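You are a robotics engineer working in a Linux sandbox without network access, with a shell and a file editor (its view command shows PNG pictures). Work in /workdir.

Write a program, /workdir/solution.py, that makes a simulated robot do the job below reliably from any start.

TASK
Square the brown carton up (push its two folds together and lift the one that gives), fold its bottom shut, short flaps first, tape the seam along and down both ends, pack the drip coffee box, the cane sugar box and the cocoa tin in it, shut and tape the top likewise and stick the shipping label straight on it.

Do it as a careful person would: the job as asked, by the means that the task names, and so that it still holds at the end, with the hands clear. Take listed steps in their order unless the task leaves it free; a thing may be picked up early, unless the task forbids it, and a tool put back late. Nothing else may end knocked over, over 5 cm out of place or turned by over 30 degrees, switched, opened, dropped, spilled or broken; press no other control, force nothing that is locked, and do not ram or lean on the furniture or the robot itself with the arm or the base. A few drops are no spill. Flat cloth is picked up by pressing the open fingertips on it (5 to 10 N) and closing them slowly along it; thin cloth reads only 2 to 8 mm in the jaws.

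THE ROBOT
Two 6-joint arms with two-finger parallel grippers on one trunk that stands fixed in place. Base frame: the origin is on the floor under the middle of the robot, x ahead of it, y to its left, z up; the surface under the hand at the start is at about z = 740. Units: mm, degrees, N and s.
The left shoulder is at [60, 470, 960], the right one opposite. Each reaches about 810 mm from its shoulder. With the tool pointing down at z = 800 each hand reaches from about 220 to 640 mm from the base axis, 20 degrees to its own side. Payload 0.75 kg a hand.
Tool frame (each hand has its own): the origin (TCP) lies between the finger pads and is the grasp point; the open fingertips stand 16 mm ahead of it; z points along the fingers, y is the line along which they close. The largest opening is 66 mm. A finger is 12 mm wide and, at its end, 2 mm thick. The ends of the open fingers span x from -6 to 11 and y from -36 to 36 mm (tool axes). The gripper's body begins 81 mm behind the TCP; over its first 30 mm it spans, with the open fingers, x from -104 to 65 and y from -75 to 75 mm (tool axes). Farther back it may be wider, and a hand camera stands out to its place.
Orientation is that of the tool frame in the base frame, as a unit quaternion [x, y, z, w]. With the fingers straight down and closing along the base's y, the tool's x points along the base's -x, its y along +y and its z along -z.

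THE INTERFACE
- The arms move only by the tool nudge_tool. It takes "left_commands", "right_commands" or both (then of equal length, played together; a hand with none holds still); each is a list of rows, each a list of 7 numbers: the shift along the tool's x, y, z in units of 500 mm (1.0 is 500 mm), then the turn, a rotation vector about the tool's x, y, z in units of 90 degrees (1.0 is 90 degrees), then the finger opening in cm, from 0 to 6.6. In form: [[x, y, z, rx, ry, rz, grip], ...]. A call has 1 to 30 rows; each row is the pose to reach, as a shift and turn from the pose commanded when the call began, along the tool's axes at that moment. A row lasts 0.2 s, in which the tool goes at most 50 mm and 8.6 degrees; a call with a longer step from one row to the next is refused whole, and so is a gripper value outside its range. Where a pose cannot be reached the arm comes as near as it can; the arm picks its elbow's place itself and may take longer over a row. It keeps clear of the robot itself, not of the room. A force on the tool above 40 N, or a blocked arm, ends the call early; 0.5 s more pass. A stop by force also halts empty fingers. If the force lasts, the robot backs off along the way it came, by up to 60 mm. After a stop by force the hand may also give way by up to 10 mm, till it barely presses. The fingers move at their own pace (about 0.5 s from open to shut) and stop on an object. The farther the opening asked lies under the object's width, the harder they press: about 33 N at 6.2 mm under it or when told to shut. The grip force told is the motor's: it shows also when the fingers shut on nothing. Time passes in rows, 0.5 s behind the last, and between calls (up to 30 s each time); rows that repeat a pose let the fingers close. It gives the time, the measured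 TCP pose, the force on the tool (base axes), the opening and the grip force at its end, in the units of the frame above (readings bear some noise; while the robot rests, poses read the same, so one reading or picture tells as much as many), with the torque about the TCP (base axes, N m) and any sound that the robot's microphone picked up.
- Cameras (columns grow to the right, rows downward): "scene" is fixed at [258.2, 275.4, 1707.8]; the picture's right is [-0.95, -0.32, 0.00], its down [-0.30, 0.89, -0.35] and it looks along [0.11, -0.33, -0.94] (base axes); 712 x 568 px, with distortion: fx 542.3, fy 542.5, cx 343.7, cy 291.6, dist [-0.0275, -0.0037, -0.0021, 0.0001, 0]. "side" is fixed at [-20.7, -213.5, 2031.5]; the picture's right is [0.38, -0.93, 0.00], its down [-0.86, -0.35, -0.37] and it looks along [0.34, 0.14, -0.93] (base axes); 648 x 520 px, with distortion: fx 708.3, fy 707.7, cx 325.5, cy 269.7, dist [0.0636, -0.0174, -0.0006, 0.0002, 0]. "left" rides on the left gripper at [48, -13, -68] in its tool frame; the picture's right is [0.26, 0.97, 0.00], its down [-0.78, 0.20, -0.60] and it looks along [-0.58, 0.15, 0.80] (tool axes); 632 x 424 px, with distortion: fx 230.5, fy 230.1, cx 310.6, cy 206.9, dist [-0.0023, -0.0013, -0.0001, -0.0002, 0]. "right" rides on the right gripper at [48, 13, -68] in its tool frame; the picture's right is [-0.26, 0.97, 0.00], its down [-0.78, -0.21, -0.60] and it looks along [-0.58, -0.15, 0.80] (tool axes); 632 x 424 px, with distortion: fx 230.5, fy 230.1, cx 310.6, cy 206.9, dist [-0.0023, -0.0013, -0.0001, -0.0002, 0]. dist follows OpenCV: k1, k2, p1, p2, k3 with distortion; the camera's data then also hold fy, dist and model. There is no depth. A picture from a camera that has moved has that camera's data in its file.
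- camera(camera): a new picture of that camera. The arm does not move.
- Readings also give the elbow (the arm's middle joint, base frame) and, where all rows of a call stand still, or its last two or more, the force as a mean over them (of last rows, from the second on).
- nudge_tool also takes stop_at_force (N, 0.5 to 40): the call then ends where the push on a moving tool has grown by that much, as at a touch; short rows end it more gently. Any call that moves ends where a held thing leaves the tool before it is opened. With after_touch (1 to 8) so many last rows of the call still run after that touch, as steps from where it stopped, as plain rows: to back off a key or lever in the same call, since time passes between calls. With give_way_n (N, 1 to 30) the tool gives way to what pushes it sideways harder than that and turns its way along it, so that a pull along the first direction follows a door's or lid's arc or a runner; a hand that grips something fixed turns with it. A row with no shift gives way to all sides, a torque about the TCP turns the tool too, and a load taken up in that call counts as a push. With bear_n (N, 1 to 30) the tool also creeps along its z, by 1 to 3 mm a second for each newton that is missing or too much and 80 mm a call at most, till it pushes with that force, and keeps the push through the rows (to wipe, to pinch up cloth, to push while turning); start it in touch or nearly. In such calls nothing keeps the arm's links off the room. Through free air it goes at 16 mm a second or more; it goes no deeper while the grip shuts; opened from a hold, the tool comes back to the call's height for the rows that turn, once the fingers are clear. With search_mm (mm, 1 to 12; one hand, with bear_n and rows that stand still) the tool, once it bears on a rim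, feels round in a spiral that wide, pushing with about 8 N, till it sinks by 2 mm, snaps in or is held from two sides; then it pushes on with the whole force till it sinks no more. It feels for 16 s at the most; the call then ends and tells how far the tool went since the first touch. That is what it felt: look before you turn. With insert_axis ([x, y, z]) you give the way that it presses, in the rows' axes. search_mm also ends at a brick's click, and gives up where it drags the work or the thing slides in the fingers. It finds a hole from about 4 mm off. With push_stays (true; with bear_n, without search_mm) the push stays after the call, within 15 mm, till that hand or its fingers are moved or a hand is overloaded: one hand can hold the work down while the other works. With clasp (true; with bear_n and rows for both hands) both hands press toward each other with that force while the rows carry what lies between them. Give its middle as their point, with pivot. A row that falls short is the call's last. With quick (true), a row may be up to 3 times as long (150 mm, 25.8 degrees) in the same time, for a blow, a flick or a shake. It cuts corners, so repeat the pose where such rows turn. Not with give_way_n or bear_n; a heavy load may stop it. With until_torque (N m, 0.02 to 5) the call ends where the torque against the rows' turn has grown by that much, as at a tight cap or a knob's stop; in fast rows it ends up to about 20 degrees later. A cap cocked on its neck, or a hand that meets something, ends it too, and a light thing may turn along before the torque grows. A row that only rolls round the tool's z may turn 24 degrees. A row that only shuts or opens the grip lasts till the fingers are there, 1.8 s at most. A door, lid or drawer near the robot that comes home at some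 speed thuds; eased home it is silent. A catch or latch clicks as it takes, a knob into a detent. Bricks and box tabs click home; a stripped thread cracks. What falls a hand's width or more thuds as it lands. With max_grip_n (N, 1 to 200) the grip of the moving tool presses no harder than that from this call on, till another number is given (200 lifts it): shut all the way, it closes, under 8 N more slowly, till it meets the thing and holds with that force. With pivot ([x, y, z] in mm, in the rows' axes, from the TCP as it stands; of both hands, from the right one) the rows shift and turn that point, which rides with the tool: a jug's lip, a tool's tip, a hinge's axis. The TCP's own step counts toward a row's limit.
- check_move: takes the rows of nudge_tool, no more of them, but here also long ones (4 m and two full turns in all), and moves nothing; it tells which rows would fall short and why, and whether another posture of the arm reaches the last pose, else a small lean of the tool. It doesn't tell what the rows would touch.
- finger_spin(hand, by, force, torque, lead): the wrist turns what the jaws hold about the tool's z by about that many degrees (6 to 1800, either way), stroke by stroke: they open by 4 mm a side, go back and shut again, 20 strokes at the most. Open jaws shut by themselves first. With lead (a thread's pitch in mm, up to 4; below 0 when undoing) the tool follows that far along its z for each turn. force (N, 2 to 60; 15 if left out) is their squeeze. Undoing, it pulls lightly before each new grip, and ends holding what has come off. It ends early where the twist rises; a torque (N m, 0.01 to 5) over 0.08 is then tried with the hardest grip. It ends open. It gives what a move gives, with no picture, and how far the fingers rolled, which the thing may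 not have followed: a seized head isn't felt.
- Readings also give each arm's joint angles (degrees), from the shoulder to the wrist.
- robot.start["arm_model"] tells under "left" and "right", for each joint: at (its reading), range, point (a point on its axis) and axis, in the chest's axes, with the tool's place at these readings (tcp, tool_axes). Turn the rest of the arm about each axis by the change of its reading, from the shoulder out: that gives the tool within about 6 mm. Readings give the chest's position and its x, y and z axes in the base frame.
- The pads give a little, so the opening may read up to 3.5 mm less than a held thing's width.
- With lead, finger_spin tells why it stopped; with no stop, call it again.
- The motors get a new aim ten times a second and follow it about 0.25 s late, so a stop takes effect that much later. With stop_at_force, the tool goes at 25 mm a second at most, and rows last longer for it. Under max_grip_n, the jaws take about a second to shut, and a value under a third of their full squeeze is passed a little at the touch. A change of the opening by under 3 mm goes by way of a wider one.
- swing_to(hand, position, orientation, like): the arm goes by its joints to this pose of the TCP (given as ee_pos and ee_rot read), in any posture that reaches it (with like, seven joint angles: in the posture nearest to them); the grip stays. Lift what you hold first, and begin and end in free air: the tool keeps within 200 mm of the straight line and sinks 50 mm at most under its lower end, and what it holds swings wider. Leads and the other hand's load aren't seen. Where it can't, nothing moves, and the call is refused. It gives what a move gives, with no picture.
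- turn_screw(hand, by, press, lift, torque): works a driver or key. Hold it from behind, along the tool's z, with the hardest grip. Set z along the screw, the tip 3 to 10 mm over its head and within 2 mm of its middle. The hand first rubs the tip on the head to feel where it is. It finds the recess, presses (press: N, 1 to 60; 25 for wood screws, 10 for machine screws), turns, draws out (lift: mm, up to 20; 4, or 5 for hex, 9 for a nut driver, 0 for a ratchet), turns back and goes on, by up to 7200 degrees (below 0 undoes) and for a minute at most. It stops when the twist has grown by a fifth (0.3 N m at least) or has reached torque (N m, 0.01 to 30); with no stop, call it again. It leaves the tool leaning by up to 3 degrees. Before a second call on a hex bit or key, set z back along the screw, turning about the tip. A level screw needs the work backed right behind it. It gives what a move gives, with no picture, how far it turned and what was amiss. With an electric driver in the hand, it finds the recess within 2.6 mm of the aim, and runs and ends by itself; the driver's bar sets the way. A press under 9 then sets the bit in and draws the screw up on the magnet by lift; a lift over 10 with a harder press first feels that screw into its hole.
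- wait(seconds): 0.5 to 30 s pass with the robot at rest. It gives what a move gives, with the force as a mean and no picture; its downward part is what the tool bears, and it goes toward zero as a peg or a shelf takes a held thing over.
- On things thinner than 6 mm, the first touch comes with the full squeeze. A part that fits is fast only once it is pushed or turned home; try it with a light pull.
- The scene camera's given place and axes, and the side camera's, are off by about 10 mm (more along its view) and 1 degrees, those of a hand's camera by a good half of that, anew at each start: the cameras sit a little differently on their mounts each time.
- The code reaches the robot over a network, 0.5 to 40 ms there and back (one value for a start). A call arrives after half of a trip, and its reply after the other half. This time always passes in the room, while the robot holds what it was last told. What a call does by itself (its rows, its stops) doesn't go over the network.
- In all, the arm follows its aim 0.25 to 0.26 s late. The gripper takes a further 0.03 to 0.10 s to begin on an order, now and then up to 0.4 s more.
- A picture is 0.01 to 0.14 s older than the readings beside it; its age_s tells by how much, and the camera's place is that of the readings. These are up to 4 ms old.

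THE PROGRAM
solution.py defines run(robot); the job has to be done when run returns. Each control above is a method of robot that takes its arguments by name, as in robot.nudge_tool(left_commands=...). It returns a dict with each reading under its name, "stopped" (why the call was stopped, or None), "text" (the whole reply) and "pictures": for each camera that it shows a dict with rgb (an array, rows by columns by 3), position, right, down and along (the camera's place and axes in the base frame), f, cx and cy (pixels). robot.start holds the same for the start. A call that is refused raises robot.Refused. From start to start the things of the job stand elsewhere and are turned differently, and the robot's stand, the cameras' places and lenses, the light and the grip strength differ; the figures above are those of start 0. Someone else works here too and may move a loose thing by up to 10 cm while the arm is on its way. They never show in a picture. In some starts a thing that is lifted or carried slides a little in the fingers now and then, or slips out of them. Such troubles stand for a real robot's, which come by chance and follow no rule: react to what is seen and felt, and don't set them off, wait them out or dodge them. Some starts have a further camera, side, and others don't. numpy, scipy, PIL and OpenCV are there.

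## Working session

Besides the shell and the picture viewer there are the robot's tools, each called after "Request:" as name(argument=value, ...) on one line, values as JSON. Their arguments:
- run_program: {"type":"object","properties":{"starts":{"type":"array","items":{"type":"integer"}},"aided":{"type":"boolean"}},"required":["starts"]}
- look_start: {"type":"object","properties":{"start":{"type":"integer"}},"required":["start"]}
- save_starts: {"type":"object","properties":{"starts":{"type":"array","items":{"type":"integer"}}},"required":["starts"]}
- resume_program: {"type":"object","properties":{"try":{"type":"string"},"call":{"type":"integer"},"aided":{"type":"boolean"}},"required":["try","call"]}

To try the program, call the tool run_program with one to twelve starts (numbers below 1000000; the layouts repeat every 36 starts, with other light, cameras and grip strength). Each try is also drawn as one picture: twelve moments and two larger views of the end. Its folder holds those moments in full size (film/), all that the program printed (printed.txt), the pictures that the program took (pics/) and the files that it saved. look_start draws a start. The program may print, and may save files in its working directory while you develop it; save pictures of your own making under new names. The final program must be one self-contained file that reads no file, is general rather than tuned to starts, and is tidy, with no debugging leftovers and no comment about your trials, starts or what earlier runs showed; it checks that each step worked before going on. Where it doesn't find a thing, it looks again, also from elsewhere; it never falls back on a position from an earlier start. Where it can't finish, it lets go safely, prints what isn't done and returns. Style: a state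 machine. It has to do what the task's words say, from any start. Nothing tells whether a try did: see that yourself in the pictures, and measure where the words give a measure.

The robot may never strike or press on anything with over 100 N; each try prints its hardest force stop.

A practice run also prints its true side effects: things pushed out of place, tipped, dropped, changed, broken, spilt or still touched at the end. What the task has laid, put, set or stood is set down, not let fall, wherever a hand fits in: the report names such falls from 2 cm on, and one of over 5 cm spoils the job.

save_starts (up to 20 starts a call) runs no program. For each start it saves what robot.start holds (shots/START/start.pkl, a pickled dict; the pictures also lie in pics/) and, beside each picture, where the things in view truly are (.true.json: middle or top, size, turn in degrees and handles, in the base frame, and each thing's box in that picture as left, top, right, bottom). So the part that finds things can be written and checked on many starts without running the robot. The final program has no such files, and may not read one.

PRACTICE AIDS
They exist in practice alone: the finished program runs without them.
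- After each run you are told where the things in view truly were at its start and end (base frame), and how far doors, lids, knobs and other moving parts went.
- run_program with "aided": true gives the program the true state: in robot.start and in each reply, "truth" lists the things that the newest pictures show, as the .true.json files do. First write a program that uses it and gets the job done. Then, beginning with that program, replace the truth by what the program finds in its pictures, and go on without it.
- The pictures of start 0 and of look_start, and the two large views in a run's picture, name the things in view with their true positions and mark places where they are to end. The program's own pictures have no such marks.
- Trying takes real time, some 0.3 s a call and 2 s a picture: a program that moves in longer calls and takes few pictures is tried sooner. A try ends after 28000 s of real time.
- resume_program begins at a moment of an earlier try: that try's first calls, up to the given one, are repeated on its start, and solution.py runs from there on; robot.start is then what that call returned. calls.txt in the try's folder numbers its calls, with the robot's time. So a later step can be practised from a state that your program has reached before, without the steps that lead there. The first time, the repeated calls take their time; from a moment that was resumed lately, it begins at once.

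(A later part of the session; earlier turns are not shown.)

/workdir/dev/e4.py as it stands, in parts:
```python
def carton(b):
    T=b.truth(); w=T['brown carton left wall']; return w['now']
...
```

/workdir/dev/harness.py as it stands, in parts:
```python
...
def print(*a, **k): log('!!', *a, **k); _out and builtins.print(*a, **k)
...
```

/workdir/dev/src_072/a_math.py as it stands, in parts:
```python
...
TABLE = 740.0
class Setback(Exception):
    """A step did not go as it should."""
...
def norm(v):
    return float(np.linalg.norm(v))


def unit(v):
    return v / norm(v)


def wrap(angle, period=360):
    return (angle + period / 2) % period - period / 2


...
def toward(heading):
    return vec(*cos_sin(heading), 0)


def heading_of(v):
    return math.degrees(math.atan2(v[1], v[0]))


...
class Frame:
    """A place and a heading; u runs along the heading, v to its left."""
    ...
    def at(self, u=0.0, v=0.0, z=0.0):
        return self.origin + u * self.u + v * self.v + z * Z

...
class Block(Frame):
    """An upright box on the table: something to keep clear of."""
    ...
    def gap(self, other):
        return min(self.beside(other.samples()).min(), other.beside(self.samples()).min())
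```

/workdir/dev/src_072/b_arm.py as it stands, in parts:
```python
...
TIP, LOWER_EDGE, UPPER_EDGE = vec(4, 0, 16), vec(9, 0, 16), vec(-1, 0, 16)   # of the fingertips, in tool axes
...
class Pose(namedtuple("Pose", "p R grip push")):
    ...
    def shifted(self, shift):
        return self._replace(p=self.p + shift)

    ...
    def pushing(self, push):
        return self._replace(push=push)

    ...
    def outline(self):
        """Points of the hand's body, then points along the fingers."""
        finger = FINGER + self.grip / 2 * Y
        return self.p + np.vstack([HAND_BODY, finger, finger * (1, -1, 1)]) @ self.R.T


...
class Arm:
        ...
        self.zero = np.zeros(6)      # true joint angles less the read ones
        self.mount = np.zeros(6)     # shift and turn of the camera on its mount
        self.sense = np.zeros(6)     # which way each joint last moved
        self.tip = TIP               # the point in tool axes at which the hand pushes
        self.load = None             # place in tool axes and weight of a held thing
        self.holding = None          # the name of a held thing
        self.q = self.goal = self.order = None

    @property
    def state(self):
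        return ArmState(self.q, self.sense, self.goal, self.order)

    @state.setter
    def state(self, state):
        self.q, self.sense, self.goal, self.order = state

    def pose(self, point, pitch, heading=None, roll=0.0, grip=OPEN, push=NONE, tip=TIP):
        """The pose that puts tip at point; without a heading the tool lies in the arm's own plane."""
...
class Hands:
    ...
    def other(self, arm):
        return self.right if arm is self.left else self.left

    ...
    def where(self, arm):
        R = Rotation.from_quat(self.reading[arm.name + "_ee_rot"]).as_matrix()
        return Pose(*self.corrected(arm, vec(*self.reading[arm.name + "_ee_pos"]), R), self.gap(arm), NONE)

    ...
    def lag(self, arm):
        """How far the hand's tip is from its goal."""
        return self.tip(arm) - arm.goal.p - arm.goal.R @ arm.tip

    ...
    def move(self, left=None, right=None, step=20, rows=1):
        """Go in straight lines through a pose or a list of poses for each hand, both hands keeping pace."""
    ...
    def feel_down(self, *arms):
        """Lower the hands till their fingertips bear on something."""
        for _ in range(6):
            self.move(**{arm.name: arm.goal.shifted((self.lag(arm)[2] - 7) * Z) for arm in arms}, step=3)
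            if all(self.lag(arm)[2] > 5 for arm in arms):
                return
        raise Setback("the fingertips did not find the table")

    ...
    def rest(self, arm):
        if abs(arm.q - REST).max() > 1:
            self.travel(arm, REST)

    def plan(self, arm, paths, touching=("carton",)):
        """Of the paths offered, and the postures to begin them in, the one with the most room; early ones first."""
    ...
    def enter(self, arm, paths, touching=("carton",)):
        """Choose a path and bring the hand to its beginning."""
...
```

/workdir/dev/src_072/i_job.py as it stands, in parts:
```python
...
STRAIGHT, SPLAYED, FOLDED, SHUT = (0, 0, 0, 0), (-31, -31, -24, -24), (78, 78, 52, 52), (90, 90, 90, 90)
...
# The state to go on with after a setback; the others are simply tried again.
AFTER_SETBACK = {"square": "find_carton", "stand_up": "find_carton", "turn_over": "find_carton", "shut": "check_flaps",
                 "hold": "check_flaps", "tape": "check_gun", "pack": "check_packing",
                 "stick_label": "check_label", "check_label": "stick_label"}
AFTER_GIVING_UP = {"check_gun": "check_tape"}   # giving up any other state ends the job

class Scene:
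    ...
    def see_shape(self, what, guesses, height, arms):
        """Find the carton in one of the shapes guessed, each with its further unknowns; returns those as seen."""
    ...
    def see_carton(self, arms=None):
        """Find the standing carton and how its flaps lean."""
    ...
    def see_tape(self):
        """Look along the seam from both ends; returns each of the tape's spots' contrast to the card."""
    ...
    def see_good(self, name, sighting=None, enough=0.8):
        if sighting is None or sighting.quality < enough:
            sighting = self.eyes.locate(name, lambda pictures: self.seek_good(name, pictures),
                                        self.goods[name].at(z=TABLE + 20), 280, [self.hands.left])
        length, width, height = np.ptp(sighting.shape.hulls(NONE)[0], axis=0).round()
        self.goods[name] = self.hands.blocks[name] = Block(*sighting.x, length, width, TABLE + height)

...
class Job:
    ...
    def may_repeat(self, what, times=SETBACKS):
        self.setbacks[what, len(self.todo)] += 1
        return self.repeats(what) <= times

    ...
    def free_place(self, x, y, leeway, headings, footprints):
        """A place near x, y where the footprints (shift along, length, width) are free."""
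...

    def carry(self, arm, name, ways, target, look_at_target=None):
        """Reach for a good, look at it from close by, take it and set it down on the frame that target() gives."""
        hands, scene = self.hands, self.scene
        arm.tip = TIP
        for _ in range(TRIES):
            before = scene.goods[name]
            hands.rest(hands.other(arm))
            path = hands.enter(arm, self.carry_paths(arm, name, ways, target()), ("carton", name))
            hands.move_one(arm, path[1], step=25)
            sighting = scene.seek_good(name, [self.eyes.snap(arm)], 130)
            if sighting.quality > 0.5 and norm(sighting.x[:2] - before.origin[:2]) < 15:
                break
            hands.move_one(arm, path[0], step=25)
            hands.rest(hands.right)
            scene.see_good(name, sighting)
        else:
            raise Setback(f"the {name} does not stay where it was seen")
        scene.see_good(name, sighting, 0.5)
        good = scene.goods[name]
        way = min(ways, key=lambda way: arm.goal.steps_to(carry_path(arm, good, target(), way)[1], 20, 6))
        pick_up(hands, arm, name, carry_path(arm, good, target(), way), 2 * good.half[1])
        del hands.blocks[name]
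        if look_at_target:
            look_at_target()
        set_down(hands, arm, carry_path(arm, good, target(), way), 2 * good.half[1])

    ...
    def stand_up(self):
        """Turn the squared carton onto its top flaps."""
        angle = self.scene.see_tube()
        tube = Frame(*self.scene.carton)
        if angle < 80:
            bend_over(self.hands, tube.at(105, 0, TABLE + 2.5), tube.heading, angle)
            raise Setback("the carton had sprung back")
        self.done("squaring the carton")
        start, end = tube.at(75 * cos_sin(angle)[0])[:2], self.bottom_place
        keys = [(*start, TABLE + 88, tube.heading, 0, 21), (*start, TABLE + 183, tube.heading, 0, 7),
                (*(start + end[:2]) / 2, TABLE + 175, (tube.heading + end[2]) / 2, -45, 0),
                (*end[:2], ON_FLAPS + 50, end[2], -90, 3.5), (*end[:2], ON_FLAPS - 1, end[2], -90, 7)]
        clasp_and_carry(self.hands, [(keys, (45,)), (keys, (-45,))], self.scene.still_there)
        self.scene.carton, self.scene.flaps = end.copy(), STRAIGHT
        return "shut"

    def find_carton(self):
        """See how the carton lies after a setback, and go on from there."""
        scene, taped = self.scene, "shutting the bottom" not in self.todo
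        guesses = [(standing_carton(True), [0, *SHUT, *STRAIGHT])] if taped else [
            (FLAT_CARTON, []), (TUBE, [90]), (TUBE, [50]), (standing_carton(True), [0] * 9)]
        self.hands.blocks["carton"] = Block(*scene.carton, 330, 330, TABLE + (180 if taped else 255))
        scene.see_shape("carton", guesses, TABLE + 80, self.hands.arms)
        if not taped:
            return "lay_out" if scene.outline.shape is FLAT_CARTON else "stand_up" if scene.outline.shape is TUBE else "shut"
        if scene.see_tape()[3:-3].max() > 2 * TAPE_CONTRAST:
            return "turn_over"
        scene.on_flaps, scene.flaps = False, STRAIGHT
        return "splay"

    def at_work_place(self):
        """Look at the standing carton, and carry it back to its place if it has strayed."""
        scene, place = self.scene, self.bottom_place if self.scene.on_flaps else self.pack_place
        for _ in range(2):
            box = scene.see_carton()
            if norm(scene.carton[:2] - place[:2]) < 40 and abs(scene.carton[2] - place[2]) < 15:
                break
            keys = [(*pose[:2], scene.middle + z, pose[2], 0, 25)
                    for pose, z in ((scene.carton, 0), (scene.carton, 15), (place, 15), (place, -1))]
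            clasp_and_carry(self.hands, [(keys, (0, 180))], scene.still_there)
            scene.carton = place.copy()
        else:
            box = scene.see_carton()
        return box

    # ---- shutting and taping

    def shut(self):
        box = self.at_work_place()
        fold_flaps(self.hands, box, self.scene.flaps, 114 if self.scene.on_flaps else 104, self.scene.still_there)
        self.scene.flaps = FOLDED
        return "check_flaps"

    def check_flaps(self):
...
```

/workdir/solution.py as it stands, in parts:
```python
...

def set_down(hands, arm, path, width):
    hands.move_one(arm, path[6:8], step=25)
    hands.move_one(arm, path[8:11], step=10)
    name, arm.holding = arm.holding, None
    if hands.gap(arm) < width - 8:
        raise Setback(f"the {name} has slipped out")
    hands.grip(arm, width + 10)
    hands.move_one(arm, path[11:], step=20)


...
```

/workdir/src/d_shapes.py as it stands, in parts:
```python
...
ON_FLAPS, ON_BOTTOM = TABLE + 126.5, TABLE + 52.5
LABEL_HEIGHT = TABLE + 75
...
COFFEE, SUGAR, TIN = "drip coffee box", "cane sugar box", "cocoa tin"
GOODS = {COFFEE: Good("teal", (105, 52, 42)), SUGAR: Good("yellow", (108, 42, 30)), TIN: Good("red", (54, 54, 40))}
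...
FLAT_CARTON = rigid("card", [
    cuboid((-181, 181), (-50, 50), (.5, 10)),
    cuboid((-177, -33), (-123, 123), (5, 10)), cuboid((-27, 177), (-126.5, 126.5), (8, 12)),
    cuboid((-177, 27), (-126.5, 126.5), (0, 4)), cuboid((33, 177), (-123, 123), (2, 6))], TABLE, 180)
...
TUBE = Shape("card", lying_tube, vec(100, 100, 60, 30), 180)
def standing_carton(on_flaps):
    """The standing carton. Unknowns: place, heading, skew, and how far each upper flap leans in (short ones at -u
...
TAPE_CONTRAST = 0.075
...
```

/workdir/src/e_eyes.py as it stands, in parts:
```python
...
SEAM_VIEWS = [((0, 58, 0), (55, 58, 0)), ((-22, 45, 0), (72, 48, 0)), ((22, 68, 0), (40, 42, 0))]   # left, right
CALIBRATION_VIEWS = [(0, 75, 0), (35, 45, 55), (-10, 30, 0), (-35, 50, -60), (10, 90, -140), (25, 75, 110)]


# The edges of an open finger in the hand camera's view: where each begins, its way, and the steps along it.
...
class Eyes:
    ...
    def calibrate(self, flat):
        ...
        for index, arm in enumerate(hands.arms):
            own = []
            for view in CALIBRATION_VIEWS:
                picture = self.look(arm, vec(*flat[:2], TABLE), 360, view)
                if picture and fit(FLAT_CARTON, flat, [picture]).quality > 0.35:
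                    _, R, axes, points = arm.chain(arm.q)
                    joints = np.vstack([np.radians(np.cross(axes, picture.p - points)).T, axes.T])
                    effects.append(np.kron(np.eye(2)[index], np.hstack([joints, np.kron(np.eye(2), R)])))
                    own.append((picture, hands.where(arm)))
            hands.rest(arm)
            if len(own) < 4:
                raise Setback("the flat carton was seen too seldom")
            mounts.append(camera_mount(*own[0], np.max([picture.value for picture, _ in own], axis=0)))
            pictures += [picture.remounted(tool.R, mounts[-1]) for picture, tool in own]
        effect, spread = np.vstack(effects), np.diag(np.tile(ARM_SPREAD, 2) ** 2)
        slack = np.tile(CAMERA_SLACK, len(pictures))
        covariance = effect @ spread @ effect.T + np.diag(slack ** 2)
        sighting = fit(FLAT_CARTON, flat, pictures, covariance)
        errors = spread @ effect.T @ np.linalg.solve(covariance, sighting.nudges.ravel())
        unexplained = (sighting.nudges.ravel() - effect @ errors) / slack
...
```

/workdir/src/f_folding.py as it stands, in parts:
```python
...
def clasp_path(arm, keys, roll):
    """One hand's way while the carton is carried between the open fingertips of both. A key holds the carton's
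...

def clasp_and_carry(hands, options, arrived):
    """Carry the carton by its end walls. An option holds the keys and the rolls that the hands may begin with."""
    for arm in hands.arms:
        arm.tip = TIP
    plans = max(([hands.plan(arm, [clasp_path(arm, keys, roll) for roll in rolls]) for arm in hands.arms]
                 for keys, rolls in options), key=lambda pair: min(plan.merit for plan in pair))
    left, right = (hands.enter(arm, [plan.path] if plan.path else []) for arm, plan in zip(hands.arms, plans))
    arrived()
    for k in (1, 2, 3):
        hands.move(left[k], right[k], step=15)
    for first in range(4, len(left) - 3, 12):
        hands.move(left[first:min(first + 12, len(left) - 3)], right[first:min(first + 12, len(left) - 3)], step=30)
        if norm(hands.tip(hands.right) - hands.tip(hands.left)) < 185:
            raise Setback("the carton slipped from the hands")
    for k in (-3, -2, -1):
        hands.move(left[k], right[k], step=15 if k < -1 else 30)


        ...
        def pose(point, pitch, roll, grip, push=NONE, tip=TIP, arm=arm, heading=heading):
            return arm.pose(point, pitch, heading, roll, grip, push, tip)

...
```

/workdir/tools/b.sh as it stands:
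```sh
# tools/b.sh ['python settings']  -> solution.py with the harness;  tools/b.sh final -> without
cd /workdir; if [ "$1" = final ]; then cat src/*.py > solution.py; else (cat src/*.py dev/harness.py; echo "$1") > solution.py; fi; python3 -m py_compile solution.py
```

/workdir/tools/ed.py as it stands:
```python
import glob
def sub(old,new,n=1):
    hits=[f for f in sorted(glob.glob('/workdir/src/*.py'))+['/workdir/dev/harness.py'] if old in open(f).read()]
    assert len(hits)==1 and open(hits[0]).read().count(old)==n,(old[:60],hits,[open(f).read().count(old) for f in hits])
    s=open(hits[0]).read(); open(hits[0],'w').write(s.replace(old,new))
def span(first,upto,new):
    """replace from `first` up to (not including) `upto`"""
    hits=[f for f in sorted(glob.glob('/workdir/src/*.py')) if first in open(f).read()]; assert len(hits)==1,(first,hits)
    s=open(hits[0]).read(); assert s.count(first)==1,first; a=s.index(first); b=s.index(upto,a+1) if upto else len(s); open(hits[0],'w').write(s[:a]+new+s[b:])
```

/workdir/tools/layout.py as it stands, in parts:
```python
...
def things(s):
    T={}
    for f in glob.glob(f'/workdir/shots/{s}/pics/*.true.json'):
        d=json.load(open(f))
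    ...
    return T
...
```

```bash
cd /workdir && python3 - <<'E'
import glob,re
import numpy as np
for state in ('stand_up','turn_over'):
  out=[]
  for d in sorted(glob.glob('runs/07[02]_*')+glob.glob('runs/060_*')):
    st=None; m_=0
    for l in open(d+'/out.txt'):
        m=re.match(r'# (\d+) (\w+)',l)
        if m: st=m[2]; continue
        if st==state and re.match(r' +m(\d+)',l) and ' l ' in l and ' r ' in l:
            for e in re.findall(r' e\[([^\]]*)\]',l): m_=max(m_,abs(int(e.split()[2])))
    out.append(m_)
  print(state,out)
E
python3 - <<'E'
exec(open('/workdir/tools/ed.py').read())
sub('''CALIBRATION_VIEWS = [(0, 75, 0), (35, 45, 55), (-10, 30, 0), (-35, 50, -60), (10, 90, -140), (25, 75, 110)]

''','''CALIBRATION_VIEWS = [(0, 75, 0), (35, 45, 55), (-35, 50, -60), (10, 90, -140), (25, 75, 110), (0, 55, 150),
                     (20, 35, -90), (60, 50, 0), (-20, 60, 70), (45, 70, -30), (-45, 80, 0)]
''')
sub('''                    own.append((picture, hands.where(arm)))
''','''                    own.append((picture, hands.where(arm)))
                if len(own) == 6:
                    break
''')
span('''def clasp_and_carry(hands, options, arrived):''','''    left, right = (hands.enter(arm, [plan.path] if''','''def plan_clasp(hands, options):
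    """Both hands' plans for the best option; an option holds the keys and the rolls that the hands may begin with."""
    return max(([hands.plan(arm, [clasp_path(arm, keys, roll) for roll in rolls]) for arm in hands.arms]
                for keys, rolls in options), key=lambda pair: min(plan.merit for plan in pair))


def clasp_and_carry(hands, plans, arrived):
    """Carry the carton by its end walls."""
    hands.left.tip = hands.right.tip = TIP
''')
sub('''        hands.move(left[k], right[k], step=15)
    for first in range(4''','''        hands.move(left[k], right[k], step=15)
        if max(hands.lag(arm)[2] for arm in hands.arms) > 20:
            raise Setback("a hand did not get down beside the carton")
    for first in range(4''')
sub('''        clasp_and_carry(self.hands, [(keys, (45,)), (keys, (-45,))], self.scene.still_there)
''','''        plans = plan_clasp(self.hands, [(keys, (45,)), (keys, (-45,))])
        if min(plan.room for plan in plans) < -1 and self.may_repeat("shifting", 2):
            self.shift_carton(self.free_place(385, -55, 60, (-88,), [(0, 250, 290)]), TABLE + 88)
            return "stand_up"
        clasp_and_carry(self.hands, plans, self.scene.still_there)
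''')
span('''    def find_carton(self):''','''    # ---- shutting and taping''','''    def find_carton(self):
        """See how the carton lies after a setback, and go on from there."""
        scene = self.scene
        if "shutting the bottom" not in self.todo:
            return "check_flaps"
        self.hands.blocks["carton"] = Block(*scene.carton, 330, 330, TABLE + 255)
        standing = standing_carton(True), [0, *scene.flaps, *STRAIGHT]
        scene.see_shape("carton", [(FLAT_CARTON, []), (TUBE, [90]), (TUBE, [50]), standing], TABLE + 80, self.hands.arms)
        if scene.outline.shape is FLAT_CARTON:
            return "lay_out"
        return "stand_up" if scene.outline.shape is TUBE else "check_flaps"

    def shift_carton(self, place, height):
        """Carry the carton, as it is, to another place, holding it at some height."""
        start = self.scene.carton
        keys = [(*pose[:2], height + z, pose[2], 0, 25) for pose, z in ((start, 0), (start, 15), (place, 15), (place, -1))]
        clasp_and_carry(self.hands, plan_clasp(self.hands, [(keys, (0, 180))]), self.scene.still_there)
        self.scene.carton = place.copy()

    def at_work_place(self):
        """Look at the standing carton, and carry it back to its place if it has strayed."""
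        scene, place = self.scene, self.bottom_place if self.scene.on_flaps else self.pack_place
        for _ in range(2):
            box = scene.see_carton()
            if norm(scene.carton[:2] - place[:2]) < 40 and abs(scene.carton[2] - place[2]) < 15:
                return box
            self.shift_carton(place, scene.middle)
        return scene.see_carton()

''')
span('''        clasp_and_carry(self.hands, [
            ([(*start, ON_FLAPS''','''    @property
    def unpacked''','''        options = [([(*start, ON_FLAPS, heading, 0, pitch), (*(start + end[:2]) / 2, high, -65, 0, 10),
                     (*end[:2], high, -65, way, 10), (*end[:2], ON_BOTTOM + 1, end[2], way, 25)], rolls)
                   for way in (180, -180) for pitch in (15, 28)]
        clasp_and_carry(self.hands, plan_clasp(self.hands, options), scene.still_there)
        scene.carton, scene.on_flaps, scene.flaps = end.copy(), False, STRAIGHT
        return "splay"

    def check_turn(self):
        """After a setback in turning the carton over, see whether its taped side is still up."""
        scene = self.scene
        self.hands.blocks["carton"] = Block(*scene.carton, 330, 330, TABLE + 180)
        scene.see_shape("carton", [(standing_carton(True), [0, *SHUT, *STRAIGHT])], TABLE + 80, self.hands.arms)
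        if scene.see_tape()[3:-3].max() > 2 * TAPE_CONTRAST:
            return "turn_over"
        scene.on_flaps, scene.flaps = False, STRAIGHT
        return "splay"

''')
span('''AFTER_SETBACK = {''','''AFTER_GIVING_UP =''','''AFTER_SETBACK = {"square": "find_carton", "stand_up": "find_carton", "shut": "check_flaps", "hold": "check_flaps",
                 "check_flaps": "find_carton", "tape": "check_gun", "turn_over": "check_turn",
                 "pack": "check_packing", "stick_label": "check_label", "check_label": "stick_label"}
''')
sub('''def set_down(hands, arm, path, width):''','''def drag_good(hands, name, good, shift):
    """Drag a good over the table under the left hand's fingertips."""
    def path(pitch, swing):
        above = arm.pose(good.at(z=good.top + 8), pitch, heading_of(good.origin - arm.shoulder) + swing, grip=0)
        back = above.shifted(-60 * above.R[:, 2])
        return [back.shifted(60 * Z), back, above, above.shifted(shift), above.shifted(shift + 90 * Z)]

    arm = hands.left
    arm.tip = TIP
    poses = hands.enter(arm, [path(pitch, swing) for pitch in (50, 38, 28) for swing in (0, 25, -25, 45)], (name,))
    hands.move(left=poses[1:3], step=12)
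    hands.feel_down(arm)
    on_top = arm.goal.shifted(hands.lag(arm)[2] * Z).pushing(2 * unit(shift) - 6 * Z)
    hands.move(left=[on_top, on_top.shifted(shift)], step=8)
    hands.move(left=poses[3:])


def set_down(hands, arm, path, width):''')
sub('''    def carry(self, arm, name, ways, target, look_at_target=None):''','''    def pull_clear(self, name):
        """Drag a good out from under the label or from beside the feeder; a lying tin only along its axis."""
        def merit(shift):
            halfway, there = (Block(*(good.origin + shift * part)[:2], good.heading, *2 * good.half) for part in (.5, 1))
            gaps = [min(map(spot.gap, others)) for spot in (halfway, there)]
            return 3 * min(gaps[0], 0) + min(gaps[1], 35) - norm(shift) / 20 - norm(there.origin - (400, 200, 0)) / 20

        good = self.scene.goods[name]
        others = [block for other, block in self.hands.blocks.items() if other != name]
        turns = (90, -90) if name == TIN and good.half[0] != good.half[1] else range(0, 360, 30)
        shift = max((far * toward(good.heading + turned) for far in (60, 90, 120) for turned in turns), key=merit)
        drag_good(self.hands, name, good, shift)
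        good.origin = good.origin + shift
        self.scene.see_good(name)

    def carry(self, arm, name, ways, target, look_at_target=None):''')
sub('''            before = scene.goods[name]
            hands.rest(hands.other(arm))
''','''            if scene.goods[name].gap(hands.blocks["feeder"]) < 0:
                hands.rest(hands.right)
                self.pull_clear(name)
            before = scene.goods[name]
            hands.rest(hands.other(arm))
''')
E
tools/b.sh; cat > dev/t_gapfeed.py <<'E'
exec(open('/workdir/tools/v.py').read())
for s in range(36):
    T=things(s); t=T['shipping label']; L=Frame(*t['centre'][:2],wrap(t['yaw']+90,180)); F=Block(*L.at(21)[:2],L.heading,142,120,LABEL_HEIGHT)
    print(s,[round(Block(*T[n]['centre'][:2],T[n]['yaw']*(n!=TIN),*g.size[:2]).gap(F)) for n,g in GOODS.items()],end='; ')
E
python3 dev/t_gapfeed.py
```

```text
stand_up [6, 7, 7, 10, 6, 4, 4, 6, 6, 7, 6, 7, 8, 6, 7, 7, 0, 5, 9, 8, 8, 6, 7, 5, 63, 8, 6, 8, 7, 0, 5, 5, 7, 6, 7, 7]
turn_over [4, 5, 5, 7, 4, 5, 3, 3, 5, 6, 5, 4, 4, 5, 5, 4, 0, 4, 4, 4, 4, 5, 4, 4, 0, 5, 4, 4, 5, 0, 6, 3, 5, 3, 4, 4]
0 [20, 163, 105]; 1 [60, 20, 81]; 2 [102, 137, 28]; 3 [104, 25, 173]; 4 [74, 25, 89]; 5 [40, 36, 147]; 6 [42, 114, 49]; 7 [128, 11, 28]; 8 [68, 94, -5]; 9 [94, 132, 29]; 10 [80, 32, 34]; 11 [37, 66, 63]; 12 [117, 23, 77]; 13 [81, 98, 209]; 14 [202, 102, 56]; 15 [96, 121, 20]; 16 [162, 155, 14]; 17 [102, 90, 26]; 18 [42, 17, 36]; 19 [28, 107, 24]; 20 [211, 73, 70]; 21 [121, 158, 20]; 22 [105, 89, 75]; 23 [213, 83, 46]; 24 [102, 28, 46]; 25 [121, 30, 34]; 26 [100, 34, 95]; 27 [45, 126, 36]; 28 [40, 45, 122]; 29 [49, 21, 183]; 30 [156, 51, 55]; 31 [132, 39, 111]; 32 [157, 109, 19]; 33 [175, 79, 37]; 34 [106, 159, 131]; 35 [113, 47, 115]; 
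```

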